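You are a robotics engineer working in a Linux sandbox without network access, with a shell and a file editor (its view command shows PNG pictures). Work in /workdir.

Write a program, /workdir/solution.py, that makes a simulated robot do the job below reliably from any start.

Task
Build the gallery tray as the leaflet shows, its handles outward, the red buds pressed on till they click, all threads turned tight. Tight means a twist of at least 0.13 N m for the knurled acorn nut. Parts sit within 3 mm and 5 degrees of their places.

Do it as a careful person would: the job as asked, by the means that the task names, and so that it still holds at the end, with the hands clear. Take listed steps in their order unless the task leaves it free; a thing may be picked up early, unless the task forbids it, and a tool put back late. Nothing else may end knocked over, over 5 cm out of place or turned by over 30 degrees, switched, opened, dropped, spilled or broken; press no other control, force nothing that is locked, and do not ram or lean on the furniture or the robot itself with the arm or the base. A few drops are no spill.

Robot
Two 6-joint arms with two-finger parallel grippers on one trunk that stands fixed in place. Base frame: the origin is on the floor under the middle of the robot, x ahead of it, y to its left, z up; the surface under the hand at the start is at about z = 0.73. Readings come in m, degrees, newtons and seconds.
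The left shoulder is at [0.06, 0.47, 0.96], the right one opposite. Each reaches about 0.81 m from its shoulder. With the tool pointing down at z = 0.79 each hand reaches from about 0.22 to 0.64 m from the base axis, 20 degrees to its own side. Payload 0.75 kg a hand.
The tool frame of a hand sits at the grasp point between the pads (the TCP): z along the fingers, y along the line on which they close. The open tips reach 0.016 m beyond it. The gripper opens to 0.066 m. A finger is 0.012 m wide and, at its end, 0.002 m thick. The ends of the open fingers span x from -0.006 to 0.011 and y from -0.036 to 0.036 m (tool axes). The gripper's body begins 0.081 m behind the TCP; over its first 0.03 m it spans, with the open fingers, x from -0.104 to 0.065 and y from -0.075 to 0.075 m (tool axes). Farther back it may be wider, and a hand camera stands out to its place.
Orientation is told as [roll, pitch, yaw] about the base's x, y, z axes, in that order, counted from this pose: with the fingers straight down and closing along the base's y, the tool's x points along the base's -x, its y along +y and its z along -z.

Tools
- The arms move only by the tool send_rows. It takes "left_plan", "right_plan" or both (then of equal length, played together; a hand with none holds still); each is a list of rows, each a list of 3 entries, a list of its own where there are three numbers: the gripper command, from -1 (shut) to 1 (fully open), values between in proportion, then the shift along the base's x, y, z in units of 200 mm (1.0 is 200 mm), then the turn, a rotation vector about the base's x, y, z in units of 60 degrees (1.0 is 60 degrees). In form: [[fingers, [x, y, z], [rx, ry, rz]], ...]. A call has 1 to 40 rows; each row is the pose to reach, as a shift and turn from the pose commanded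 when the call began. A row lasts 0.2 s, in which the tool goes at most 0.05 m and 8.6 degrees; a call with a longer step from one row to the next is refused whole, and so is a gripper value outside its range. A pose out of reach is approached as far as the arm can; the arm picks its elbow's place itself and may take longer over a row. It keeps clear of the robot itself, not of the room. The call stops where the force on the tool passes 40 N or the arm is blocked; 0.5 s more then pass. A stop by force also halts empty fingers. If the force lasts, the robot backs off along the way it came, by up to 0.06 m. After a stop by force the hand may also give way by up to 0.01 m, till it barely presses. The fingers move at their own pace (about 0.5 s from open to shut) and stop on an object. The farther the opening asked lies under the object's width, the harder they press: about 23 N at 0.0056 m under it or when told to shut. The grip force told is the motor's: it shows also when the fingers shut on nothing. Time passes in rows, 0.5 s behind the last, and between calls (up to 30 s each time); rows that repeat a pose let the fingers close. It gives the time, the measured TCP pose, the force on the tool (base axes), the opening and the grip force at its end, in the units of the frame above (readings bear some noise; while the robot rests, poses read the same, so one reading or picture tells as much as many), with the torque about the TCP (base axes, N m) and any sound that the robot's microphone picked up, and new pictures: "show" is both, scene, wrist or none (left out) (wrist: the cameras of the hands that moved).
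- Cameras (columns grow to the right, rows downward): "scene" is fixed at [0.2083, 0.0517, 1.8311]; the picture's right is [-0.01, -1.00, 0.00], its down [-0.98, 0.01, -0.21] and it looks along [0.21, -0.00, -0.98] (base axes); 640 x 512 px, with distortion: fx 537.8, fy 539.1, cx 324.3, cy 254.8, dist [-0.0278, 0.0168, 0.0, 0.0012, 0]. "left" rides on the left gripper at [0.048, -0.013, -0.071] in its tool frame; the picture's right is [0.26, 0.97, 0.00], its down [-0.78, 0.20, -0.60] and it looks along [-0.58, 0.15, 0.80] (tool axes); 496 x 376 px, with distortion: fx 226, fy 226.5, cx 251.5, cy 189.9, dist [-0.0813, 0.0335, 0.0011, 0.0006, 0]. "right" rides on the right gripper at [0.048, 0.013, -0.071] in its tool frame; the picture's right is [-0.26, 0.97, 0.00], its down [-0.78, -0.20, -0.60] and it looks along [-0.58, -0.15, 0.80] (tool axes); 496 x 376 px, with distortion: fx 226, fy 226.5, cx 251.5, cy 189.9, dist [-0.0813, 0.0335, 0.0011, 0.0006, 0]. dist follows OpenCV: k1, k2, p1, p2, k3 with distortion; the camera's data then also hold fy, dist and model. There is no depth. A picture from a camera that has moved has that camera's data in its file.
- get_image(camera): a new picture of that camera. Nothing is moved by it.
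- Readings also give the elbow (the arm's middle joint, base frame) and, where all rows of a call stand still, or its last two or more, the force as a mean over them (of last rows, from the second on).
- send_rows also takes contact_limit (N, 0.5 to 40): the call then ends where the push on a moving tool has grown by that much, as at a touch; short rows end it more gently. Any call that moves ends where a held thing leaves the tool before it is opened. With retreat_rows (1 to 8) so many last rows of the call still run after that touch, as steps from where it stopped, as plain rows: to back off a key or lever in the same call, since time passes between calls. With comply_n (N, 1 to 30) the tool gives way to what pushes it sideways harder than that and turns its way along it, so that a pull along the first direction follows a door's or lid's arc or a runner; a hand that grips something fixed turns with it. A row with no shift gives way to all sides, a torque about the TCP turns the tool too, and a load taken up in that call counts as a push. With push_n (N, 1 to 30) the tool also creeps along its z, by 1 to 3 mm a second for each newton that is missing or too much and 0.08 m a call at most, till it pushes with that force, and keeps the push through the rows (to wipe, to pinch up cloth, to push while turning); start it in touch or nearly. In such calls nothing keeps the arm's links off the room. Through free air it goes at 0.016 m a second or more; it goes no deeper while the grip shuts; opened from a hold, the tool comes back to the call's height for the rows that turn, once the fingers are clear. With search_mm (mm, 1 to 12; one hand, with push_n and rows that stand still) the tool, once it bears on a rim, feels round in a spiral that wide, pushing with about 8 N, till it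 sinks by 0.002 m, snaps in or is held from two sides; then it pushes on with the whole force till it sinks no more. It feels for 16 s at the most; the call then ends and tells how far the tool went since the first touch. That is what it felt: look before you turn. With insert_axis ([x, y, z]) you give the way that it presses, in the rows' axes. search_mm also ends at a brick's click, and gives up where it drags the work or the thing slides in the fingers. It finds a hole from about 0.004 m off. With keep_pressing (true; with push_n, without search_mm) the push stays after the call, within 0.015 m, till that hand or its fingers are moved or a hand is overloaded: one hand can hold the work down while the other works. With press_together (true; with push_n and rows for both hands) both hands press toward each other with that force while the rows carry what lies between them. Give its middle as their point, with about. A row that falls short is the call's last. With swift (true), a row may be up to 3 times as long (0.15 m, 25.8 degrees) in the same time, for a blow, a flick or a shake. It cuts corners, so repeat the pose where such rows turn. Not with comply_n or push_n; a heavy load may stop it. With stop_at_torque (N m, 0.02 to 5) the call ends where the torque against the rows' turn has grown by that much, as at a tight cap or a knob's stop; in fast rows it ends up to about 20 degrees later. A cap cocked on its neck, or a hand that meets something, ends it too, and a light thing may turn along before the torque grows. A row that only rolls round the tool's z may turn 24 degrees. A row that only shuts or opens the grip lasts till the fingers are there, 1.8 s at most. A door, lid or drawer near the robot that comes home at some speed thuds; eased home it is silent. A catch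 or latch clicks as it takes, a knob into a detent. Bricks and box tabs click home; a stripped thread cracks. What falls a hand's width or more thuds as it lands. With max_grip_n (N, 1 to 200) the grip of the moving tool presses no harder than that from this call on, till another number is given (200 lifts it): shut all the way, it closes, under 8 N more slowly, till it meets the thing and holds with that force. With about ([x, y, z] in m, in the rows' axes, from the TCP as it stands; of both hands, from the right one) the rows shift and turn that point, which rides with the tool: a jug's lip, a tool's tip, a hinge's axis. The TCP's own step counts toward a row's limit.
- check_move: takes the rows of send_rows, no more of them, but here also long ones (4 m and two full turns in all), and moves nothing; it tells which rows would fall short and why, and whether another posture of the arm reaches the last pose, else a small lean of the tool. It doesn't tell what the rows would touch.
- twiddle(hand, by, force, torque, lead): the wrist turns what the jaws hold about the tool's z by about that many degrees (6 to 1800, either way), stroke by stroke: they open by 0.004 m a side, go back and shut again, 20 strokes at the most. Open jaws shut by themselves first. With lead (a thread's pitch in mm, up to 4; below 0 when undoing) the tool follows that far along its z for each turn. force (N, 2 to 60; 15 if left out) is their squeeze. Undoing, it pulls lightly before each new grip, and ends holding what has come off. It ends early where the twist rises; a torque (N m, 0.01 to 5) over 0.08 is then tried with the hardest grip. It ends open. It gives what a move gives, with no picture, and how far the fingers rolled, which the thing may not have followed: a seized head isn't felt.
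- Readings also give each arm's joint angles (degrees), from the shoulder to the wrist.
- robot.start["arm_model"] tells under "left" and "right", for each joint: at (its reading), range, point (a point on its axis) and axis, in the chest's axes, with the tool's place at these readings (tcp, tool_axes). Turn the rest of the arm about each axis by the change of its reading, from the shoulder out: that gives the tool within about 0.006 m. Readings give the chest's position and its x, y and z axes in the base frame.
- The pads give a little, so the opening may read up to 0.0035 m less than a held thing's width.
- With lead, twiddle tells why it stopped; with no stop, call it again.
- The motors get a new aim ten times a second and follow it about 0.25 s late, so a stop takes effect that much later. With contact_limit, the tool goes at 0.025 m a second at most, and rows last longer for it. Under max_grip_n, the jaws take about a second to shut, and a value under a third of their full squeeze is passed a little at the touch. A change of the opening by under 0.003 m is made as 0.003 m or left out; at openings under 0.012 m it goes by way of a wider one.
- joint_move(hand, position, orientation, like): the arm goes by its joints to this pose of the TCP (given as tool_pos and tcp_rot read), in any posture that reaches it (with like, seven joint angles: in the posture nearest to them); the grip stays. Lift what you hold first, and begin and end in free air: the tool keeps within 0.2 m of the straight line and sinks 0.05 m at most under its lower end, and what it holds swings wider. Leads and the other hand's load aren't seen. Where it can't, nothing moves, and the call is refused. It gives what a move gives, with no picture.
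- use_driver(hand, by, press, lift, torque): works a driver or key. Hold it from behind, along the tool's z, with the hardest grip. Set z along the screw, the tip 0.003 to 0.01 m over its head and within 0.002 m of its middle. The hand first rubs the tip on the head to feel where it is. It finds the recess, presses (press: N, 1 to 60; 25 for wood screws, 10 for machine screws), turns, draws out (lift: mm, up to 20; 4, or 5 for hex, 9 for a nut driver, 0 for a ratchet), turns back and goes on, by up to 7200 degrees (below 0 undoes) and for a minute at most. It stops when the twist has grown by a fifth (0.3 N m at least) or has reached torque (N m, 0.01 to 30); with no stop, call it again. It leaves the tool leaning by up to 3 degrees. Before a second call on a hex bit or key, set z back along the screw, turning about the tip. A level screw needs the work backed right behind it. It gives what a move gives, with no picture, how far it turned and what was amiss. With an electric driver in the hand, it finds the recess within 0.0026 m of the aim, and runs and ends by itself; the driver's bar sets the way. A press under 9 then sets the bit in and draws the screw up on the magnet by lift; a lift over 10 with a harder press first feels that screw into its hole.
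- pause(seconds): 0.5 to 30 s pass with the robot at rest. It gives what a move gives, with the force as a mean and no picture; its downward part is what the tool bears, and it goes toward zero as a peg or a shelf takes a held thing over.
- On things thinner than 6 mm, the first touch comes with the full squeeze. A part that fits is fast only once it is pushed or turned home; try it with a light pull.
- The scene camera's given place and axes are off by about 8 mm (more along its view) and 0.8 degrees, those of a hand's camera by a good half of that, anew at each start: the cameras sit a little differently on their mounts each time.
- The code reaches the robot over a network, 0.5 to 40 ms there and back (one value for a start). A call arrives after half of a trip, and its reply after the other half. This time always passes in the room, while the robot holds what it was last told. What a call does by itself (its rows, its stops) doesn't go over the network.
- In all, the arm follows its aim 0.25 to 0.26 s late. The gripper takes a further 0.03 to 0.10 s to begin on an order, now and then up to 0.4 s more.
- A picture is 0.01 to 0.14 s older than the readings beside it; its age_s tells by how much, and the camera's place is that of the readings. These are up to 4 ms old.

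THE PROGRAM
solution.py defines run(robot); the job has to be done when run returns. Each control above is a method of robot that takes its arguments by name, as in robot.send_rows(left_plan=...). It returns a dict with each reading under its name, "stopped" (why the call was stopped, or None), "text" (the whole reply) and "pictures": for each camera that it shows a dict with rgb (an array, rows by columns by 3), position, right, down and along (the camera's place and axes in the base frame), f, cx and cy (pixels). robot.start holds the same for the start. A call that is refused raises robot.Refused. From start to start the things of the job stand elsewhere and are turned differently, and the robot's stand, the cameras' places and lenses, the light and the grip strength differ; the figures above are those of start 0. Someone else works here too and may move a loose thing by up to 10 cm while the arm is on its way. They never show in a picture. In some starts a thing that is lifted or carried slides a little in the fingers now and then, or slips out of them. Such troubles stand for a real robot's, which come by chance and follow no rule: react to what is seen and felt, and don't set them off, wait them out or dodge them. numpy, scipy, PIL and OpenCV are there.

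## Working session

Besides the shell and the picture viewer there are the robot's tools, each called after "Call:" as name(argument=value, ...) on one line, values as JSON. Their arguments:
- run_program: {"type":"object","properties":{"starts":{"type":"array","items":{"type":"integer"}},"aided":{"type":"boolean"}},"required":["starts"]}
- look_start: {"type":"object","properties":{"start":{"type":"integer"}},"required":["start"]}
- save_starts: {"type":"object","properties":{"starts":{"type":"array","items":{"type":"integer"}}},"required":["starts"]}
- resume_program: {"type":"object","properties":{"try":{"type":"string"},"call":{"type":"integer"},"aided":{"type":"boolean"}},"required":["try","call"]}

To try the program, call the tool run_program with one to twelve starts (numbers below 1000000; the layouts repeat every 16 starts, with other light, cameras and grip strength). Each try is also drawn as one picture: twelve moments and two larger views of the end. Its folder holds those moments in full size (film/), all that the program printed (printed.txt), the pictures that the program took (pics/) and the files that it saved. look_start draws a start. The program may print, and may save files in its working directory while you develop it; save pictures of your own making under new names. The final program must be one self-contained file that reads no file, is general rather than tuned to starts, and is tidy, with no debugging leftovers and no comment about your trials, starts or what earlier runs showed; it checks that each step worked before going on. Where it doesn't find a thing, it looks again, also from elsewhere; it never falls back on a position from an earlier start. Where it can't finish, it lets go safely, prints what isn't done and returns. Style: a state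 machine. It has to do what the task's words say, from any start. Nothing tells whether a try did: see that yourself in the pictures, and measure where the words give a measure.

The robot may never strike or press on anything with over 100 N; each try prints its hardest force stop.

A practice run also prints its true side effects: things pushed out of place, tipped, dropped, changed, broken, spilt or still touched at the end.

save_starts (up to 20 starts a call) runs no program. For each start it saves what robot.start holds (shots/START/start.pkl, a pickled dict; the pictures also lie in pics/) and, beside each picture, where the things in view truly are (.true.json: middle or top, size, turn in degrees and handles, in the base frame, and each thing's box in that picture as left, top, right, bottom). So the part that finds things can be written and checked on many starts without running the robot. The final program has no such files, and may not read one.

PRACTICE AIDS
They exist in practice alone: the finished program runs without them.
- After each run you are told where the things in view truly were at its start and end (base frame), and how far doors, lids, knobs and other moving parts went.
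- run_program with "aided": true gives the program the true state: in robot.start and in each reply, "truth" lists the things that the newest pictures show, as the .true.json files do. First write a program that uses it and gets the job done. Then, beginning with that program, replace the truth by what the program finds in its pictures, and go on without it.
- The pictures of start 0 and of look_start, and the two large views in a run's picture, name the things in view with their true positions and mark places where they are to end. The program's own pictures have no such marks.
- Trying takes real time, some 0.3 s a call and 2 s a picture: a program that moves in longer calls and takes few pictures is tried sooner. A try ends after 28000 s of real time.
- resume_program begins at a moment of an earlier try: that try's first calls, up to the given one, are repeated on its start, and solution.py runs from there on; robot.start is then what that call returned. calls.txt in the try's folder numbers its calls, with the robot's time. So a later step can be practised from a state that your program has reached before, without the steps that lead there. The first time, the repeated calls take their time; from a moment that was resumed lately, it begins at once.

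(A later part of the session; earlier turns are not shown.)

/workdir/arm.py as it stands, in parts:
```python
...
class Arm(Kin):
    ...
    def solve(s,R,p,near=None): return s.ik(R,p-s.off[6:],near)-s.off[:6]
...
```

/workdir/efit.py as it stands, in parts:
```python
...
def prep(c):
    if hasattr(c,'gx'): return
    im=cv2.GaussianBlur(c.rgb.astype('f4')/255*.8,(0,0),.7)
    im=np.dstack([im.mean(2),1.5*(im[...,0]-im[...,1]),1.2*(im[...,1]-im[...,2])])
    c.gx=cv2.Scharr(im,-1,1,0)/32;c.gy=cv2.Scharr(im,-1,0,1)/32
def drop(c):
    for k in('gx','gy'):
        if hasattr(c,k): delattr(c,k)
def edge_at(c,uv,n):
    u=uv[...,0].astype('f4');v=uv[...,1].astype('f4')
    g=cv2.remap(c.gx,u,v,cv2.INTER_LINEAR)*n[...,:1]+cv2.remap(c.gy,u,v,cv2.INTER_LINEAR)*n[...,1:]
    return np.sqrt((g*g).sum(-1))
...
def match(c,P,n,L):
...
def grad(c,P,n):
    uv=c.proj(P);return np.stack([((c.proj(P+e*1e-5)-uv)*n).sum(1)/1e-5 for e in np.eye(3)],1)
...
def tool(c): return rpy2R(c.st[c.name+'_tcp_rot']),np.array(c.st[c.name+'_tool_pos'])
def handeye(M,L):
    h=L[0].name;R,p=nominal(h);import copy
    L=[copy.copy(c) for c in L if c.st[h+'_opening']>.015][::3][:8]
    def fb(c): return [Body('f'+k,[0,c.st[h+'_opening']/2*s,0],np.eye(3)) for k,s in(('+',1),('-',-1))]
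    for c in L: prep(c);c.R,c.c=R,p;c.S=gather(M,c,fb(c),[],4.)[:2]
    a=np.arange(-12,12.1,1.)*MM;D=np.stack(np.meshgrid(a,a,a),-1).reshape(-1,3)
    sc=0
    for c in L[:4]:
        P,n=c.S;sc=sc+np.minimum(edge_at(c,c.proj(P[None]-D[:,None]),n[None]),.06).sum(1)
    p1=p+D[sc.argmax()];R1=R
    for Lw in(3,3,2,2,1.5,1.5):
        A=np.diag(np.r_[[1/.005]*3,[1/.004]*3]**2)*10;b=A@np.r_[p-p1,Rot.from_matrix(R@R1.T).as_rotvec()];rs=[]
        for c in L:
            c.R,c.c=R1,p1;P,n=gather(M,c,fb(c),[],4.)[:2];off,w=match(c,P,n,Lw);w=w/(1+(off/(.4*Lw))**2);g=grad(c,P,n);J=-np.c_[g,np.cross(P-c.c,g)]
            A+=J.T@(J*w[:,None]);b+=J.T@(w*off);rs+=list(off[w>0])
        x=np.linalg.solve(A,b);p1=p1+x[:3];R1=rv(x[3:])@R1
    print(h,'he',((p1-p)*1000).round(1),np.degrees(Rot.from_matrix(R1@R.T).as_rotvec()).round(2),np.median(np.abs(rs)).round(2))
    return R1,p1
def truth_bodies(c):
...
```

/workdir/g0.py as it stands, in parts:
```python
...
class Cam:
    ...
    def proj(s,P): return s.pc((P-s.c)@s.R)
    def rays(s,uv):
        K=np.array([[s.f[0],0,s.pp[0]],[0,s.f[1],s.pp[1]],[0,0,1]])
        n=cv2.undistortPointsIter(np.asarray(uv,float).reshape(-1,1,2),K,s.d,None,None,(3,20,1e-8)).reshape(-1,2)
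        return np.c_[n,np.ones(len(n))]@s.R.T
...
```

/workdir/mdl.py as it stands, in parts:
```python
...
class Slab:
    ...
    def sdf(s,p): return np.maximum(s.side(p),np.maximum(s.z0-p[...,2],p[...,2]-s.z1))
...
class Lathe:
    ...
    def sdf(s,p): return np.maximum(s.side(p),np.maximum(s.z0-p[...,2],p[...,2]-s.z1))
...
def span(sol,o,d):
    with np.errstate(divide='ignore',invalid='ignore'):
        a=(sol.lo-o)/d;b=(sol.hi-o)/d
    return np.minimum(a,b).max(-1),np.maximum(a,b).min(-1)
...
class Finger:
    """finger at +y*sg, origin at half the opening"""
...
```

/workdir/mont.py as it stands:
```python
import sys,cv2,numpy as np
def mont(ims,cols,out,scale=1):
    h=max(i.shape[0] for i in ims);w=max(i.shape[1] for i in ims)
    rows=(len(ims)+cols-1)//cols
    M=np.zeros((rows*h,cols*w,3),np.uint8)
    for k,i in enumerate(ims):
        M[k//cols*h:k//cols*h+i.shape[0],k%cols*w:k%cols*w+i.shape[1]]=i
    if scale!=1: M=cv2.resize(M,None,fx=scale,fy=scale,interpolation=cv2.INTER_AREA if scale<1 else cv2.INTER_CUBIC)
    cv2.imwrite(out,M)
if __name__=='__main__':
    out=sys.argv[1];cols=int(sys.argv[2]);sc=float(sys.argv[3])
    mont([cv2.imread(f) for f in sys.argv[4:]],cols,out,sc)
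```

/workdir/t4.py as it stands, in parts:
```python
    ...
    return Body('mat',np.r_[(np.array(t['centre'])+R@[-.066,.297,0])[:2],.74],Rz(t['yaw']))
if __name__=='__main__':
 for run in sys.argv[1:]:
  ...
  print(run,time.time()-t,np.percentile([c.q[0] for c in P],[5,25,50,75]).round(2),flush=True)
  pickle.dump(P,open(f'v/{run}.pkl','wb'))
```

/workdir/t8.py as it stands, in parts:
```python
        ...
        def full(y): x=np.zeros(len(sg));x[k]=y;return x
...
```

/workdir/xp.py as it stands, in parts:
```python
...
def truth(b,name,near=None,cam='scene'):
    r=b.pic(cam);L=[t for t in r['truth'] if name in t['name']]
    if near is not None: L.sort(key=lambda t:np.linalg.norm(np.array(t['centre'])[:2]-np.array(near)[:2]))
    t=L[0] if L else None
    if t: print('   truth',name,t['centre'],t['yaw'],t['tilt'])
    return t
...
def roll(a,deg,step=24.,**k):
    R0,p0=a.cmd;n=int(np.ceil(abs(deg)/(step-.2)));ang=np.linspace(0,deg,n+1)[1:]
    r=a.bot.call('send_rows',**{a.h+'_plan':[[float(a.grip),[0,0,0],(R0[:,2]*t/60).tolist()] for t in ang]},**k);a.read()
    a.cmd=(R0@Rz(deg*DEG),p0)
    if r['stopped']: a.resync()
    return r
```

Call:
resume_program(try="021_start16", call=234, aided=true)

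```text
start 16: the program ran to its end; ended at 310 s after 34 calls; force stops 0; side effects: gt bud0 is still touched; picture: runs/022_start16/film.png
truly, at the start (base frame, m): cast foot frame middle [0.54, 0.045, 0.779], turned -90.0 degrees; chased oblong plate middle [0.54, 0.338, 0.747], turned -90.0 degrees; baluster middle [0.403, 0.175, 0.755], turned -90.0 degrees; baluster middle [0.349, 0.185, 0.755], turned 39.0 degrees; baluster middle [0.427, 0.282, 0.755], turned -90.0 degrees; baluster middle [0.285, 0.18, 0.738], turned 89.0 degrees; baluster middle [0.335, 0.08, 0.755], turned -31.0 degrees; baluster middle [0.349, 0.455, 0.755], turned 113.0 degrees; gallery rail middle [0.54, -0.252, 0.751], turned -90.0 degrees; scroll handle middle [0.372, -0.306, 0.756], turned -90.0 degrees; scroll handle middle [0.372, 0.396, 0.756], turned 90.0 degrees; rosette middle [0.391, -0.095, 0.744], turned -135.0 degrees; rosette middle [0.329, 0.135, 0.744], turned -148.0 degrees; knurled acorn nut middle [0.314, -0.144, 0.749], turned 62.0 degrees; knurled acorn nut middle [0.377, -0.253, 0.749], turned -16.0 degrees; knurled acorn nut middle [0.288, -0.021, 0.739], turned -105.0 degrees
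truly, at the end (base frame, m): cast foot frame middle [0.538, 0.046, 0.779], turned -89.0 degrees; chased oblong plate middle [0.54, 0.338, 0.747], turned -90.0 degrees; baluster middle [0.403, 0.175, 0.755], turned -90.0 degrees; baluster middle [0.349, 0.185, 0.755], turned 39.0 degrees; baluster middle [0.49, 0.157, 0.777], turned -95.0 degrees; baluster middle [0.285, 0.18, 0.738], turned 89.0 degrees; baluster middle [0.335, 0.08, 0.755], turned -31.0 degrees; baluster middle [0.349, 0.455, 0.755], turned 113.0 degrees; gallery rail middle [0.54, -0.252, 0.751], turned -90.0 degrees; scroll handle middle [0.372, -0.306, 0.756], turned -90.0 degrees; scroll handle middle [0.372, 0.396, 0.756], turned 90.0 degrees; rosette middle [0.391, -0.095, 0.744], turned -135.0 degrees; rosette middle [0.329, 0.135, 0.744], turned -148.0 degrees; knurled acorn nut middle [0.314, -0.144, 0.749], turned 62.0 degrees; knurled acorn nut middle [0.378, -0.253, 0.749], turned -15.0 degrees; knurled acorn nut middle [0.491, 0.157, 0.822], turned 172.0 degrees
down t 291.1 [389.5 299.6 759.7] F [-1.3, 1.2, 1.9] T [0.01, 0.04, 0.04] open 0.0326 0.2
shut t 292.0 [389.6 299.6 759.7] F [-1.5, 1.5, 4.3] T [-0.08, -0.04, 0.02] open 0.0146 26.1
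   truth frame [0.537, 0.046, 0.779] -89.0 0
dz 5 t 300.2 [465.2  46.5 832.6] F [5.8, -7.4, 1.4] T [0.06, 0.01, -0.01] open 0.0146 25.9
   text: []
dz 8 t 301.2 [466.1  46.5 835.4] F [-12.5, 10.8, 0.5] T [-0.02, -0.05, 0.09] open 0.0146 26.3
   text: []
dz 11 t 302.7 [466.   46.3 832.2] F [-6.3, 5.7, 4.7] T [0.04, 0.04, 0.03] open 0.0146 26.1
   text: []
dz 14 t 304.3 [466.1  46.  832.1] F [-3.8, 4.8, 9.9] T [0.13, 0.13, 0.02] open 0.0146 26.2
   text: []
dz 18 t 306.0 [467.2  45.2 826.7] F [0.0, -0.3, 11.3] T [0.1, 0.11, 0.07] open 0.0146 25.9
   text: []
dz 22 t 307.8 [467.8  44.6 824. ] F [-10.6, 8.9, 12.3] T [-0.01, -0.1, 0.06] open 0.0141 26.1
   text: ['heard: snap']
dz 26 t 309.5 [468.8  43.7 818.1] F [3.4, -3.2, 14.0] T [0.12, 0.05, -0.01] open 0.0141 26.7
   text: []
```

```bash
cd /workdir
python - <<'E'
import pickle,cv2,numpy as np,mont
from g0 import *
rng=np.random.default_rng(1);ims=[]
for r in ['004_start17','004_start18','005_start20','005_start22','005_start24','005_start26','005_start27','005_start29','005_start31']:
    P=pickle.load(open(f'v/{r}.pkl','rb'));c=P[rng.integers(len(P))];ims.append(c.rgb[...,::-1].copy());print(r,len(P))
mont.mont(ims,3,'v/m.png')
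E
```

```text
004_start17 60
004_start18 56
005_start20 60
005_start22 64
005_start24 60
005_start26 56
005_start27 60
005_start29 54
005_start31 58
```

View /workdir/v/m.png

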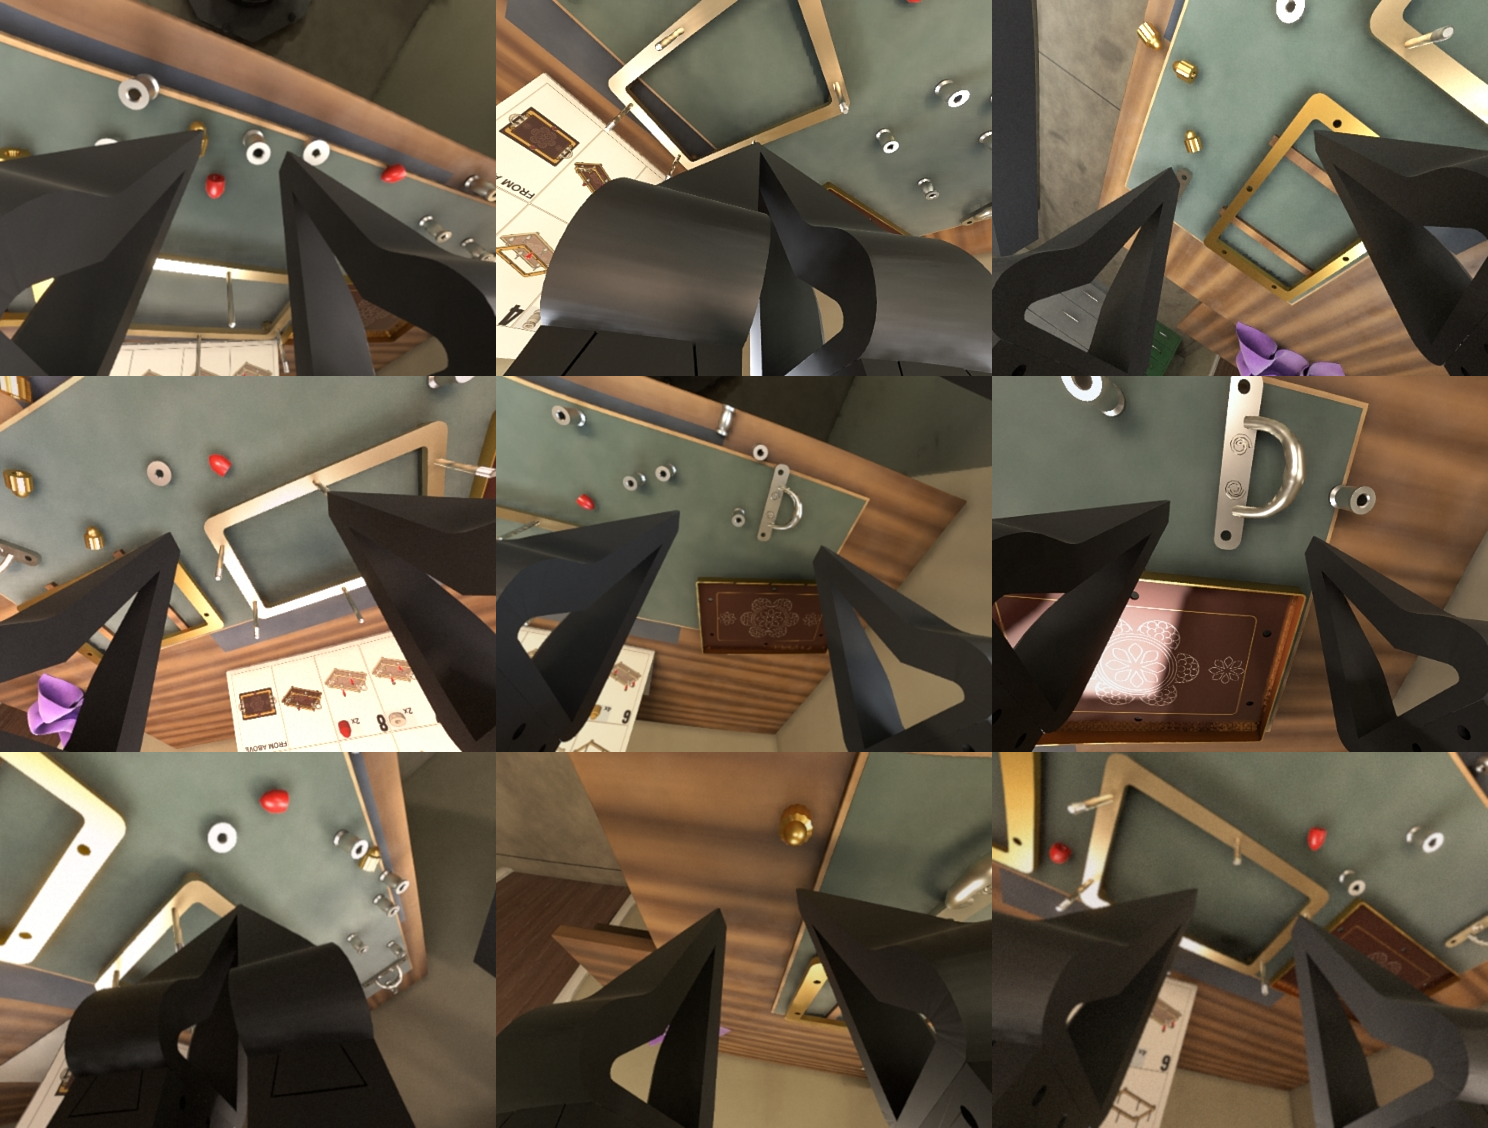

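```bash
cd /workdir
python - <<'E'
import pickle,cv2,numpy as np,mont,glob
from g0 import *
C={}
for f in sorted(glob.glob('v/00*.pkl')):
    for c in pickle.load(open(f,'rb')):
        if c.q[0]<.5: continue
        for t in c.truth:
            k=t['name']
            if k not in('knurled acorn nut','baluster','scroll handle','enamel bud'): continue
            p=np.array(t['centre']);d=np.linalg.norm(p-c.c);u=c.proj(p);r=int(226/((p-c.c)@c.R[:,2])*(.07 if 'hand' in k else .021))
            if (p-c.c)@c.R[:,2]<.03 or not(r<u[0]<496-r and r<u[1]<376-r): continue
            im=c.rgb[int(u[1])-r:int(u[1])+r,int(u[0])-r:int(u[0])+r,::-1]
            if (im.max(2)<45).mean()>.06: continue
            C.setdefault((k,t['tilt']>20),[]).append((d,cv2.resize(im,(240,240),interpolation=cv2.INTER_CUBIC)))
ims=[]
for k,n in((('knurled acorn nut',True),6),(('baluster',True),4),(('baluster',False),2),(('scroll handle',False),6)):
    L=sorted(C.get(k,[]),key=lambda e:e[0]);ims+=[e[1] for e in L[:n]];print(k,len(L))
B=[]
for f in sorted(glob.glob('v/00*.pkl')):
    for c in pickle.load(open(f,'rb')):
        g=c.rgb.astype(int);m=((g[...,0]>2.2*g[...,1])&(g[...,0]>2.2*g[...,2])&(g[...,0]>120)&(abs(g[...,1]-g[...,2])<15)).astype('u1');n,_,s,ce=cv2.connectedComponentsWithStats(m)
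        for i in range(1,n):
            r=int(s[i,4]**.5*1.05);u=ce[i].astype(int)
            if s[i,4]>300 and r<u[0]<496-r and r<u[1]<376-r and s[i,4]>.6*s[i,2]*s[i,3]: B.append((-s[i,4],cv2.resize(c.rgb[u[1]-r:u[1]+r,u[0]-r:u[0]+r,::-1],(240,240),interpolation=cv2.INTER_CUBIC)))
ims+=[e[1] for e in sorted(B,key=lambda e:e[0])[:6]]
mont.mont(ims,6,'v/m.png')
E
```

```text
('knurled acorn nut', True) 731
('baluster', True) 78
('baluster', False) 1154
('scroll handle', False) 183
```

View /workdir/v/m.png

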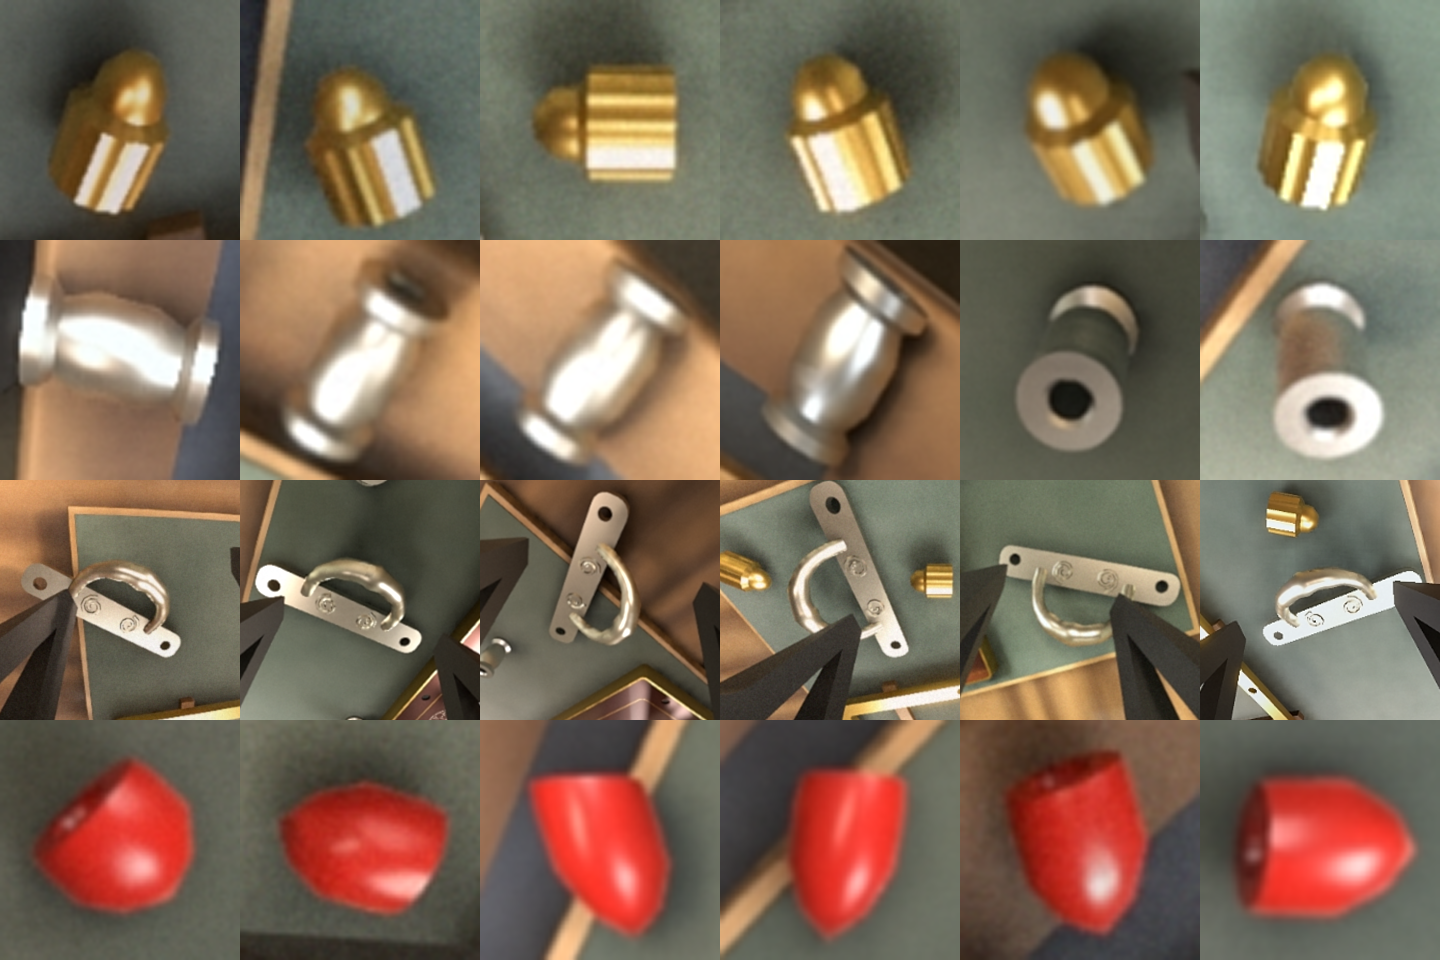

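```bash
cd /workdir; mkdir -p src; cat > src/a_geom.py <<'E'
import base64
import zlib

import cv2
import numpy as np
from scipy.spatial.transform import Rotation

MM = 1e-3
DEG = np.pi / 180
UP = np.array([0., 0., 1.])


# ---------------------------------------------------------------- geometry

def unit(v):
    return v / np.maximum(np.linalg.norm(v, axis=-1, keepdims=True), 1e-12)


def norm(v):
    return float(np.linalg.norm(v))


def turn(vector):
    """Rotation matrix of a rotation vector."""
    return cv2.Rodrigues(np.asarray(vector, float))[0]


def turn_of(R):
    """Rotation vector of a rotation matrix."""
    return Rotation.from_matrix(R).as_rotvec()


def rot_y(a):
    c, s = np.cos(a), np.sin(a)
    return np.array([[c, 0, s], [0, 1, 0], [-s, 0, c]])


def rot_z(a):
    c, s = np.cos(a), np.sin(a)
    return np.array([[c, -s, 0], [s, c, 0], [0, 0, 1]])


def skew(v):
    return np.array([[0, -v[2], v[1]], [v[2], 0, -v[0]], [-v[1], v[0], 0]])


def swing(a, b):
    """The smallest rotation that takes direction a to direction b."""
    axis = np.cross(a, b)
    if norm(axis) < 1e-9:
        axis = np.cross(a, [.6, .48, .64]) * 1e-9
    return turn(unit(axis) * np.arctan2(norm(axis), a @ b))


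def heading(v):
    return np.arctan2(v[1], v[0])


def level(angle):
    """The level direction with this heading."""
    return np.array([np.cos(angle), np.sin(angle), 0.])


def tilt_of(R):
    return np.arccos(np.clip(R[2, 2], -1, 1))
E
cat > shp.py <<'E'
from src.a_geom import *
(OTHER, FINGER, MAT, FRAME_TOP, FRAME_SIDE, STUD, FLOOR, RIM, RAIL_TOP, RAIL_SIDE, HANDLE_TOP, HANDLE_SIDE, LOOP,
 BALUSTER_SIDE, BALUSTER_END, ROSETTE_FACE, ROSETTE_SIDE, NUT_SIDE, NUT_BASE, NUT_DOME, BUD_SIDE, BUD_BASE, HOLE) = range(23)
class Surface:
    """A skin of quads over rows of points (mm), with a picture class for each band between two rows."""

    def __init__(self, rows, classes, spacing=3.):
        rows = np.array(rows, float) * MM
        bands, around = rows.shape[0] - 1, rows.shape[1]
        ahead = np.roll(rows, -1, 1)
        self.quads = np.stack([rows[:-1], ahead[:-1], ahead[1:], rows[1:]], 2).reshape(-1, 4, 3)
        self.normals = unit(np.cross(self.quads[:, 2] - self.quads[:, 0], self.quads[:, 3] - self.quads[:, 1]))
        self.offsets = (self.normals * self.quads.mean(1)).sum(1)
        self.classes = np.repeat(np.broadcast_to(classes, bands), around)
        self.centre = (rows.min((0, 1)) + rows.max((0, 1))) / 2
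        self.radius = np.linalg.norm(rows - self.centre, axis=2).max()
        face = np.arange(bands * around).reshape(bands, around)
        rim = np.pad(face, ((1, 1), (0, 0)), constant_values=-1)
        sides = np.c_[np.r_[rim[:-1].ravel(), face.ravel()], np.r_[rim[1:].ravel(), np.roll(face, 1, 1).ravel()]]
        starts = np.r_[rows.reshape(-1, 3), rows[:-1].reshape(-1, 3)]
        spans = np.r_[ahead.reshape(-1, 3), rows[1:].reshape(-1, 3)] - starts
        pieces = np.ceil(np.linalg.norm(spans, axis=1) / (spacing * MM) - 1e-6).astype(int)
        edge = np.repeat(np.arange(len(spans)), pieces)
        rank = np.arange(len(edge)) - np.repeat(np.cumsum(pieces) - pieces, pieces)
        self.spans = spans[edge] / pieces[edge, None]
        self.points = starts[edge] + self.spans * (rank[:, None] + .5)
        self.sides = sides[edge]

    def outline(self, eye):
        """Which edge pieces are a silhouette or a border between classes from this eye."""
        shown = np.r_[np.where(self.normals @ eye > self.offsets + 1e-7, self.classes, -1), -1][self.sides]
        return shown[:, 0] != shown[:, 1]

    def cast(self, eye, rays):
        """The rays that meet the surface, with the distance and the class of each."""
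        to = self.centre - eye
        reach = to @ to - self.radius ** 2
        near = np.flatnonzero(rays @ to > np.sqrt(reach)) if reach > 0 else np.arange(len(rays))
        height = self.offsets - self.normals @ eye
        front = np.flatnonzero(height < -1e-7)
        if not len(near) or not len(front):
            return near[:0], np.zeros(0), near[:0]
        corners = self.quads[front] - eye
        walls = np.cross(corners, np.roll(corners, -1, 1)).astype('f4')
        picked = rays[near].astype('f4')
        inside = picked @ walls[:, 0].T <= 1e-12
        for k in (1, 2, 3):
            inside &= picked @ walls[:, k].T <= 1e-12
        ray, face = np.nonzero(inside)
        ray, face = near[ray], front[face]
        distance = height[face] / np.minimum((rays[ray] * self.normals[face]).sum(1), -1e-9)
        order = np.argsort(-distance)
        return ray[order], distance[order], self.classes[face[order]]


def lathe(profile, classes, at=(0, 0), around=24):
    """A solid of revolution from (radius, height) pairs that run from below, round the outside, to the top."""
    angles = np.arange(around) * 2 * np.pi / around
    grow = 1 + (1 - np.cos(np.pi / around)) * 2 / 3
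    return Surface([np.c_[at[0] + grow * r * np.cos(angles), at[1] + grow * r * np.sin(angles), np.full(around, z)]
                    for r, z in profile], classes)


def hole(radius, height, at=(0, 0), down=False):
    return lathe([(0, height - .05), (radius, height - .05)] if down else [(radius, height + .05), (0, height + .05)],
                 HOLE, at, 12)


def slab(profile, classes, spacing=3.):
    """The like of a lathe for rounded oblongs: (half length, half width, corner radius, height)."""
    quarter = np.repeat(np.arange(4), 5)
    angles = (quarter + np.tile(np.linspace(0, 1, 5), 4)) * np.pi / 2
    sx, sy = np.array([1, -1, -1, 1])[quarter], np.array([1, 1, -1, -1])[quarter]
    return Surface([np.c_[sx * (a - r) + r * np.cos(angles), sy * (b - r) + r * np.sin(angles), np.full(20, z)]
                    for a, b, r, z in profile], classes, spacing)


def band(outer, inner, low, high, side, top):
    return slab([(*outer, low), (*outer, high), (*inner, high), (*inner, low)], [side, top, side])


def tube(path, radii):
    path = np.array(path, float)
    along = unit(np.gradient(path, axis=0))
    across = unit(np.cross(along[0], along[len(path) // 2]))
    angles = np.arange(10)[:, None] * np.pi / 5
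    return Surface([p + r * (np.cos(angles) * across + np.sin(angles) * np.cross(t, across))
                    for p, t, r in zip(path, along, radii)], LOOP)


def finger(side):
    rows = [[(x, side * y, z) for x, y in ((far, pad), (near, pad), (near, back), (far, back))][::-side]
            for z, far, near, pad, back in ((-25, -15.7, 17, 4.1, 19.9), (16.2, -.72, 9.1, 0, 2.05), (16.2, 4, 4, 1, 1))]
    return Surface([r[::-1] for r in rows], FINGER, 2.)

G=dict(sx=112.,sy=45.,my=72.,fa=120.,fb=80.,fr=12.,fia=104.,fib=64.,fir=5.,fz0=14.,fz1=22.,ftx=109.,fty=69.,ftr=9.,st_r=2.5,st_R=2.9,st_z=66.5,st_t=78.,ms_r=2.5,ms_z=75.5,
 pa=132.5,pb=92.5,pr=5.,pw=2.,pz=2.,ph=3.5,pt=14.,ra=124.,rb=79.,rr=10.,ria=104.,rib=65.,rir=5.,rh=3.4,rz=8.,
 ha=9.3,hb=54.3,hr=8.,hz=8.,hh=3.3,lx0=3.,lx1=17.,lx2=28.,lx3=34.,lx4=36.,ly0=25.,ly1=25.,ly2=20.,ly3=11.,lz0=7.,lz1=16.,lz2=23.,lz3=27.,lz4=28.,lr0=3.,lr1=3.2,lr2=3.7,lr3=4.3,lr4=4.6,
 b_R=8.5,b_f=2.7,b_nr=5.6,b_nz=5.,b_r1=7.2,b_r2=7.9,b_h=3.7,o_R=12.,o_z=8.,o_h=3.6,
 n_r=9.2,n_z=15.,n_dr=6.,n_d1=5.3,n_d2=3.2,n_t=24.,n_h=3.5,u_r0=7.4,u_r1=7.9,u_r2=7.5,u_r3=5.8,u_r4=2.6,u_z=20.,u_h=3.2,ma=434.,mb=160.)
def build(g):
    g=type('g',(),g);S=[(g.sx,g.sy),(-g.sx,g.sy),(-g.sx,-g.sy),(g.sx,-g.sy),(0,g.my),(0,-g.my)];M={}
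    M['frame']=[band((g.fa,g.fb,g.fr),(g.fia,g.fib,g.fir),g.fz0,g.fz1,FRAME_SIDE,FRAME_TOP)]
    M['frame']+=[lathe([(g.st_r,g.fz1),(g.st_r,g.st_z-.3),(g.st_R,g.st_z),(g.st_R,g.st_t-1.2),(2,g.st_t),(0,g.st_t)],STUD,p,12) for p in S[:4]]
    M['frame']+=[lathe([(g.ms_r,g.fz1),(g.ms_r,g.ms_z-1.2),(1.5,g.ms_z),(0,g.ms_z)],STUD,p,12) for p in S[4:]]
    r=g.ftr;M['frame']+=[lathe([(r*.5,0),(r*.87,3),(r,6),(r*.87,9),(r*.6,g.fz0)],FRAME_SIDE,(x*g.ftx,y*g.fty),12) for x in(1,-1) for y in(1,-1)]
    o=(g.pa,g.pb,g.pr);i=(g.pa-g.pw,g.pb-g.pw,g.pr-g.pw)
    M['plate']=[slab([(*o,0),(*o,g.pt),(*i,g.pt),(*i,g.pz),(0,0,0,g.pz)],[RIM,RIM,RIM,FLOOR])]+[hole(g.ph,g.pz,p) for p in S]
    M['rail']=[band((g.ra,g.rb,g.rr),(g.ria,g.rib,g.rir),0,g.rz,RAIL_SIDE,RAIL_TOP)]+[hole(g.rh,g.rz,p) for p in S]
    o=(g.ha,g.hb,g.hr);h=[(g.lx0,g.ly0,g.lz0,g.lr0),(g.lx1,g.ly1,g.lz1,g.lr1),(g.lx2,g.ly2,g.lz2,g.lr2),(g.lx3,g.ly3,g.lz3,g.lr3)];h=np.array(h+[(g.lx4,0,g.lz4,g.lr4)]+[(a,-b,c,d) for a,b,c,d in h[::-1]])
    M['handle']=[slab([(*o,0),(*o,g.hz),(0,0,0,g.hz)],[HANDLE_SIDE,HANDLE_TOP]),hole(g.hh,g.hz,(0,g.sy)),hole(g.hh,g.hz,(0,-g.sy)),tube(h[:,:3],h[:,3])]
    h=[(0,0),(g.b_R,0),(g.b_R,g.b_f),(g.b_nr,g.b_nz),(g.b_r1,10)]
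    M['baluster']=[lathe(h+[(g.b_r2,15)]+[(r,30-z) for r,z in h[::-1]],[BALUSTER_END]+[BALUSTER_SIDE]*8+[BALUSTER_END]),hole(g.b_h,30),hole(g.b_h,0,down=True)]
    M['rosette']=[lathe([(0,0),(g.o_R,0),(g.o_R,g.o_z),(0,g.o_z)],[ROSETTE_FACE,ROSETTE_SIDE,ROSETTE_FACE]),hole(g.o_h,g.o_z),hole(g.o_h,0,down=True)]
    M['nut']=[lathe([(0,0),(g.n_r,0),(g.n_r,g.n_z),(g.n_dr,g.n_z),(g.n_d1,19.5),(g.n_d2,22.5),(0,g.n_t)],[NUT_BASE,NUT_SIDE]+[NUT_DOME]*4),hole(g.n_h,0,down=True)]
    M['bud']=[lathe([(0,0),(g.u_r0,0),(g.u_r1,4),(g.u_r2,9),(g.u_r3,14),(g.u_r4,18),(0,g.u_z)],[BUD_BASE]+[BUD_SIDE]*5),hole(g.u_h,0,down=True)]
    M['mat']=[slab([(g.ma,g.mb,.1,0),(0,0,0,0)],MAT,6.)]
    M['finger+']=[finger(1)];M['finger-']=[finger(-1)]
    return M
def cast(M,things,eye,rays):
    """things: (kind,R,p)"""
    dist=np.full(len(rays),9.);cls=np.zeros(len(rays),int);who=np.full(len(rays),-1)
    for i,(kind,R,p) in enumerate(things):
        e=(eye-p)@R;r=rays@R
        for s in M[kind]:
            k,d,c=s.cast(e,r);m=d<dist[k];k=k[m];dist[k]=d[m];cls[k]=c[m];who[k]=i
    return dist,cls,who
def outline(M,kind,R,p,eye):
    e=(eye-p)@R;K=[s.outline(e) for s in M[kind]]
    return np.concatenate([s.points[k] for s,k in zip(M[kind],K)]),np.concatenate([s.spans[k] for s,k in zip(M[kind],K)]),K
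E
cat > lab.py <<'E'
from shp import *
import pickle,g0,efit,mdl,time
from efit import prep,drop,match,grad,edge_at
PAL=np.array([[0,0,0],[60,60,60],[0,90,0],[255,220,150],[160,120,60],[255,0,255],[120,40,40],[255,140,0],[255,255,0],[150,150,0],[180,220,255],[70,100,160],[0,200,200],[0,0,255],[255,255,255],[255,170,200],[150,70,120],[0,255,0],[0,140,90],[200,255,120],[255,0,0],[130,0,60],[90,0,160]],'u1')
def fing(c):
    Rt=c.R@c.he[0].T;pt=c.c-Rt@c.he[1];w=c.st[c.name+'_opening']/2
    return [('finger+',Rt,pt+Rt[:,1]*w),('finger-',Rt,pt-Rt[:,1]*w)]
_R={}
def allrays(c):
    k=(tuple(c.f),tuple(c.pp))
    if k not in _R:
        if len(_R)>3: _R.clear()
        v,u=np.mgrid[:376,:496];_R[k]=unit(c.rays(np.c_[u.ravel(),v.ravel()])@c.R)
    return _R[k]
_F={}
def fmask(c):
    """0 free, 1 unsure, 2 finger"""
    w=round(c.st[c.name+'_opening']*2000)/2000;k=(tuple(c.he[1]),w)
    if k not in _F:
        if len(_F)>60: _F.clear()
        r=allrays(c).reshape(376,496,3)[1::3,1::3];sh=r.shape[:2];r=(r.reshape(-1,3)@c.he[0].T).astype('f4');out=[]
        for grow in(1.5,-1.):
            m=np.zeros(len(r),bool)
            for s in(1,-1):
                sol=mdl.Finger(s,grow);o=((c.he[1]-[0,s*w/2,0])*1e3).astype('f4');t0,t1=mdl.span(sol,o,r);t0=np.maximum(t0,0);j=np.flatnonzero(t1>t0)
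                t=t0[j,None]+(t1-t0)[j,None]*(np.arange(60,dtype='f4')+.5)/60;m[j]|=(sol.sdf(o+t[...,None].astype('f4')*r[j,None])<0).any(1)
            out.append(cv2.resize(m.reshape(sh).astype('u1'),None,fx=3,fy=3,interpolation=0))
        out=[np.pad(o,((0,1),(0,1)),'edge') for o in out];K=np.ones((5,5),'u1')
        _F[k]=cv2.dilate(out[0],K)+cv2.erode(out[1],K)
    return _F[k]
def samples(M,c,things,idx,fm=None):
    """visible outline samples of things[idx]: list of (local points, normals, weights, keep-mask data)"""
    out=[];U=[]
    for i in idx:
        kind,R,p=things[i];Pl,S,K=outline(M,kind,R,p,c.c);P=Pl@R.T+p;Q=(P-c.c)@c.R;uv=c.pc(Q);t=c.proj(P+S@R.T*.01)-uv;s=np.linalg.norm(t,axis=1)+1e-9
        ok=(Q[:,2]>.02)&(Q[:,2]<.6)&(np.hypot(Q[:,0],Q[:,1])<1.7*Q[:,2])&(uv[:,0]>2)&(uv[:,0]<493)&(uv[:,1]>2)&(uv[:,1]<373)
        ok&=np.diff(np.r_[0,np.floor(np.cumsum(np.minimum(s*100/2.5,1)*ok))])>0;k=np.flatnonzero(ok)
        if fm is not None: k=k[fm[uv[k,1].astype(int),uv[k,0].astype(int)]==0]
        n=np.c_[t[k,1],-t[k,0]]/s[k,None];out.append((i,k,Pl[k],n,np.linalg.norm(Q[k],axis=1),K));U.append(np.stack([uv[k]-.6*n,uv[k]+.6*n],1))
    U=np.concatenate(U)
    if not len(U): return [(i,Pl,n,k,K) for i,k,Pl,n,d,K in out]
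    D,C,W=[a.reshape(-1,2) for a in cast(M,things,c.c,unit(c.rays(U.reshape(-1,2))))];j=0;res=[]
    for i,k,Pl,n,d,K in out:
        s=slice(j,j+len(k));j+=len(k);ok=(C[s,0]!=C[s,1])&(W[s]==i).any(1)&(D[s].min(1)>d-.004);res.append((i,Pl[ok],n[ok],k[ok],K))
    return res
def label(M,c,things):
    r=allrays(c)@c.R.T;d,cl,w=cast(M,things+fing(c),c.c,r);return cl.reshape(376,496).astype('u1'),d.reshape(376,496),w.reshape(376,496)
def overlay(c,L,s=2):
    im=cv2.resize(c.rgb,None,fx=s,fy=s,interpolation=cv2.INTER_CUBIC);L=cv2.resize(L,None,fx=s,fy=s,interpolation=0)
    e=np.zeros(L.shape,bool);e[1:]|=L[1:]!=L[:-1];e[:,1:]|=L[:,1:]!=L[:,:-1];im[e]=(0,255,255);return im[...,::-1]
E
python - <<'E'
from lab import *
import mont
M=build(G);P=pickle.load(open('v/005_start22.pkl','rb'));ims=[]
for c in P[5:45:20]:
    T=[(b.kind,b.R,b.p) for b in efit.truth_bodies(c)+[c.mat]];t=time.time();L,_,_=label(M,c,T);t1=time.time();fm=fmask(c);t2=time.time();S=samples(M,c,T,range(len(T)),fm);print(t1-t,t2-t1,time.time()-t2,[len(s[1]) for s in S])
    im=PAL[L][...,::-1].copy();im[fm==1]//=2;im[fm==2,0]=120;ims+=[overlay(c,L,1),im]
mont.mont(ims,2,'v/m.png')
E
```

```text
0.1909315586090088 0.052538394927978516 0.009354829788208008 [34, 0, 0, 68, 0, 0, 0, 0, 303, 107, 0, 49, 86]
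0.08523035049438477 0.07609057426452637 0.006772041320800781 [375, 104, 0, 0, 0, 0, 0, 0, 0, 0, 0, 36, 0, 24]
```

View /workdir/v/m.png

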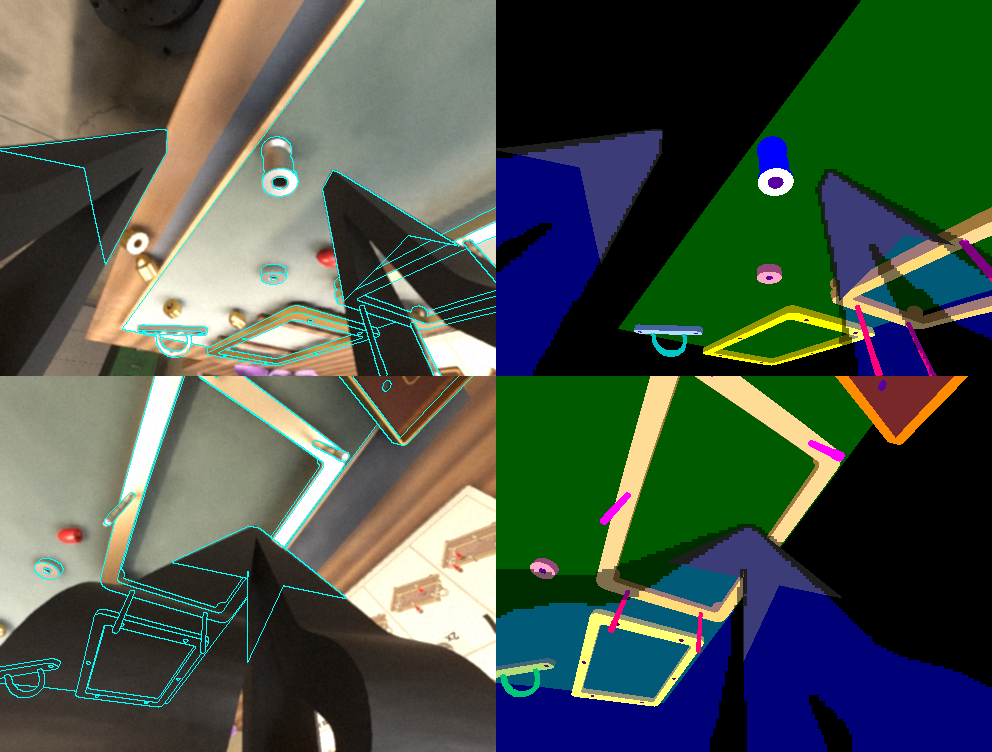

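```bash
cd /workdir; cat > l1.py <<'E'
from lab import *
import sys,glob,os
from scipy.ndimage import maximum_filter
if os.path.exists('v/G.pkl'): G.update(pickle.load(open('v/G.pkl','rb')))
M=build(G)
class I:
    def __init__(s,kind,R,p,views): s.kind,s.R,s.p,s.views=kind,R,np.array(p,float),views;s.R0,s.p0=R.copy(),s.p.copy();s.sp=.001;s.sr=.015
    def t(s): return s.kind,s.R,s.p
def scene(c,Is): L=[o for o in Is if c.i in o.views];return L,[o.t() for o in L]+fing(c)
def prep2(c):
    if not hasattr(c,'g2'): prep(c);c.g2=(c.gx.astype('f2'),c.gy.astype('f2'))
    elif not hasattr(c,'gx'): c.gx,c.gy=c.g2[0].astype('f4'),c.g2[1].astype('f4')
def best_views(P,p,views,n):
    V=[]
    for c in P:
        if c.i not in views or c.q[0]<.45: continue
        Q=(p-c.c)@c.R;u=c.pc(Q)
        if Q[2]>.04 and 12<u[0]<484 and 12<u[1]<364 and c.fm[max(int(u[1])-8,0):int(u[1])+9,max(int(u[0])-8,0):int(u[0])+9].max()==0: V.append((norm(Q),c.i))
    return [P[i] for _,i in sorted(V)[:n]]
def refine(kind,R,p,V,Ls,sp,sr):
    p0,R0=p.copy(),R.copy()
    for L in Ls:
        pr=np.r_[[1/sp]*3,[1/sr]*3]**2;A=np.diag(pr);b=pr*np.r_[p0-p,turn_of(R0@R.T)];sc=[]
        for c in V:
            _,Pl,n,_,_=samples(M,c,[(kind,R,p)],[0],c.fm)[0]
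            if len(Pl)<3: continue
            Pw=Pl@R.T+p;off,w=match(c,Pw,n,L);w=w/(1+(off/(.35*L))**2);g=grad(c,Pw,n);J=np.c_[g,np.cross(Pw-p,g)];A+=J.T@(J*w[:,None]);b+=J.T@(w*off);sc+=list(np.minimum(edge_at(c,c.proj(Pw)[:,None],n[:,None]),.05)[:,0])
        x=np.linalg.solve(A,b);p=p+x[:3];R=turn(x[3:])@R
    return np.mean(sc) if sc else 0,R,p
def search(kind,cands,V,sp):
    S=[refine(kind,R,p,V[:4],(4,3),sp,.1) for R,p in cands];S.sort(key=lambda s:-s[0])
    S=[refine(kind,R,p,V,(3,3,2,2,1.5,1.5),sp,.15) for _,R,p in S[:4]];return max(S,key=lambda s:s[0])
def ba(P,Is,Ls):
    for L in Ls:
        n=6*len(Is);A=np.zeros((n,n));b=np.zeros(n);keep=[]
        for j,o in enumerate(Is):
            pr=np.r_[[1/o.sp]*3,[1/o.sr]*3]**2*2;k=np.arange(6*j,6*j+6);A[k,k]+=pr;b[k]+=pr*np.r_[o.p0-o.p,turn_of(o.R0@o.R.T)]
        for c in P:
            prep2(c);Ob,T=scene(c,Is);C=np.diag(np.r_[[1/.004]*3,[1/.03]*3]**2);d=np.zeros(6);B=np.zeros((6,n));good=tot=0;c.obs=[]
            for i,Pl,nn,k,K in samples(M,c,T,range(len(Ob)),c.fm):
                if len(Pl)<3: continue
                o=Ob[i];Pw=Pl@o.R.T+o.p;off,w=match(c,Pw,nn,L);good+=((w>0)&(abs(off)<.7)).sum();tot+=len(w);w=w/(1+(off/(.3*L))**2);g=grad(c,Pw,nn)
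                Jc=-np.c_[g,np.cross(Pw-c.c,g)];Jo=np.c_[g,np.cross(Pw-o.p,g)];j=6*Is.index(o);s=slice(j,j+6);C+=Jc.T@(Jc*w[:,None]);d+=Jc.T@(w*off)
                if c.q[0]>.4: A[s,s]+=Jo.T@(Jo*w[:,None]);b[s]+=Jo.T@(w*off);B[:,s]+=Jc.T@(Jo*w[:,None])
            drop(c);Ci=np.linalg.inv(C);A-=B.T@Ci@B;b-=B.T@Ci@d;keep.append((Ci,B,d));c.q=(good/max(tot,1),good)
        x=np.linalg.solve(A,b)
        for j,o in enumerate(Is): o.p=o.p+x[6*j:][:3];o.R=turn(x[6*j+3:][:3])@o.R
        for c,(Ci,B,d) in zip(P,keep): y=Ci@(d-B@x);c.c=c.c+y[:3];c.R=turn(y[3:])@c.R
def lying(kind,c,tilt,yaw=0):
    off=np.array(dict(efit.NAMES.values())[kind])*MM
    Rs=[turn(level(a*DEG)*tilt*DEG)@rot_z(yaw*DEG) for a in range(0,180 if kind=='baluster' and tilt>80 else 360,20)];return [(R,c-R@off) for R in Rs]
def init(run):
    P=pickle.load(open(f'v/{run}.pkl','rb'));D={}
    for i,c in enumerate(P):
        c.i=i;c.fm=fmask(c)
        for t in c.truth:
            if t['name'] not in efit.NAMES: continue
            for k in D:
                if k[0]==t['name'] and abs(np.array(k[1])-t['centre']).max()<.0015 and abs(k[3]-t['tilt'])<3 and abs((k[2]-t['yaw']+180)%360-180)<(3 if k[3]<5 else 400): D[k].append(i);break
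            else: D[t['name'],tuple(t['centre']),t['yaw'],t['tilt']]=[i]
    Is=[I('mat',P[0].mat.R,P[0].mat.p,set(range(len(P))))];Is[0].sp=.003
    for (name,c,yaw,tilt),v in D.items():
        kind,off=efit.NAMES[name];c=np.array(c);R=rot_z(yaw*DEG);views=set(range(min(v),max(v)+1));p=c-R@np.array(off)*MM
        if tilt>1:
            V=best_views(P,c,views,8)
            if kind=='frame': R=turn([0,tilt*DEG,0])@R;p=c-R@np.array(off)*MM
            elif not V: print('unseen',kind,c);continue
            else:
                for x in V: prep2(x)
                s,R,p=search(kind,lying(kind,c,tilt,yaw),V,.001)
                for x in V: drop(x)
        o=I(kind,R,p,views);Is.append(o)
        if tilt>1: o.sr=.1;o.sp=.002
    for o in Is[1:]:
        same=[x for x in Is if x.kind==o.kind]
        if len(same)<={'baluster':6,'nut':3,'rosette':2,'handle':2}.get(o.kind,1): o.views=set(range(len(P)))
    X,Y=np.meshgrid(np.arange(.22,.7,.002),np.arange(-.45,.58,.002),indexing='ij');W=np.stack([X,Y,X*0+.747],-1);acc=np.zeros((2,*X.shape));cnt=np.zeros(X.shape)+.5
    for c in P:
        if c.q[0]<.4: continue
        g=c.rgb.astype('f4')+8;c.red=(g[...,0]>1.9*g[...,1])&(g[...,0]>90)&(abs(g[...,1]-g[...,2])<.25*g[...,1]+4);gold=(g[...,1]>1.9*g[...,2])&(g[...,1]>.62*g[...,0])&(g[...,0]>g[...,1])&(g[...,0]>70)
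        Q=(W-c.c)@c.R;u=c.pc(Q).round().astype(int);ok=(Q[...,2]>.03)&(np.hypot(Q[...,0],Q[...,1])<1.6*Q[...,2])&(u[...,0]>=0)&(u[...,0]<496)&(u[...,1]>=0)&(u[...,1]<376)&(np.linalg.norm(Q,axis=-1)<.4);u[~ok]=0
        L=cv2.dilate((label(M,c,scene(c,Is)[1][1:-2])[0]>0).astype('u1'),np.ones((3,3)));ok&=((c.fm==0)&(L==0))[u[...,1],u[...,0]];cnt+=ok;acc[0]+=ok&c.red[u[...,1],u[...,0]];acc[1]+=ok&gold[u[...,1],u[...,0]]
    for kind,a,thr in(('bud',acc[0],.25),('nut',acc[1],.15)):
        a=cv2.GaussianBlur(a/np.maximum(cnt,3),(0,0),2);pk=np.argwhere((a==maximum_filter(a,9))&(a>thr));pk=sorted(pk,key=lambda k:-a[tuple(k)])[:3]
        for k in pk:
            c=W[tuple(k)].copy();loc=(c-Is[0].p)@Is[0].R;z=.74 if abs(loc[0])<.438 and abs(loc[1])<.164 else .73;r=.0077 if kind=='bud' else .009
            V=best_views(P,c,set(range(len(P))),8)
            if not V: continue
            for x in V: prep2(x)
            s,R,p=search(kind,lying(kind,np.r_[c[:2],z+r],90)+[(np.eye(3),np.r_[c[:2],z])],V,.003)
            for x in V: drop(x)
            print('  ',kind,round(a[tuple(k)],2),round(s,4),p.round(3),R[:,2].round(2))
            if s>.02: o=I(kind,R,p,set(range(len(P))));o.sp=.003;o.sr=.1;o.found=True;Is.append(o)
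    return P,Is
def save(run,P,Is):
    for c in P:
        for k in('g2','gx','gy','red','obs'): c.__dict__.pop(k,None)
    pickle.dump((P,Is),open(f'v/L{run}.pkl','wb'))
if __name__=='__main__':
    import l1
    for run in sys.argv[1:]:
        t=time.time();P,Is=l1.init(run);ba(P,Is,(3,2.5,2,1.5));print(run,len(Is),time.time()-t,np.percentile([c.q[0] for c in P],[5,25,50,75]).round(2),flush=True);save(run,P,Is)
E
ls v; OMP_NUM_THREADS=1 python l1.py 005_start22
```

```text
003_start0.pkl
004_start16.pkl
004_start17.pkl
004_start18.pkl
004_start19.pkl
005_start20.pkl
005_start21.pkl
005_start22.pkl
005_start23.pkl
005_start24.pkl
005_start25.pkl
005_start26.pkl
005_start27.pkl
005_start28.pkl
005_start29.pkl
005_start30.pkl
005_start31.pkl
a.png
arm.pkl
b.png
ba.pkl
c.png
m.png
off.pkl
t4a.txt
t4b.txt
unseen bud [0.272 0.106 0.738]
   bud 0.55 0.0401 [0.257 0.107 0.739] [ 1.   -0.02 -0.07]
   nut 0.28 0.0311 [ 0.358 -0.22   0.747] [-0.98 -0.21  0.05]
005_start22 24 11.307583093643188 [0.36 0.48 0.61 0.75]
```

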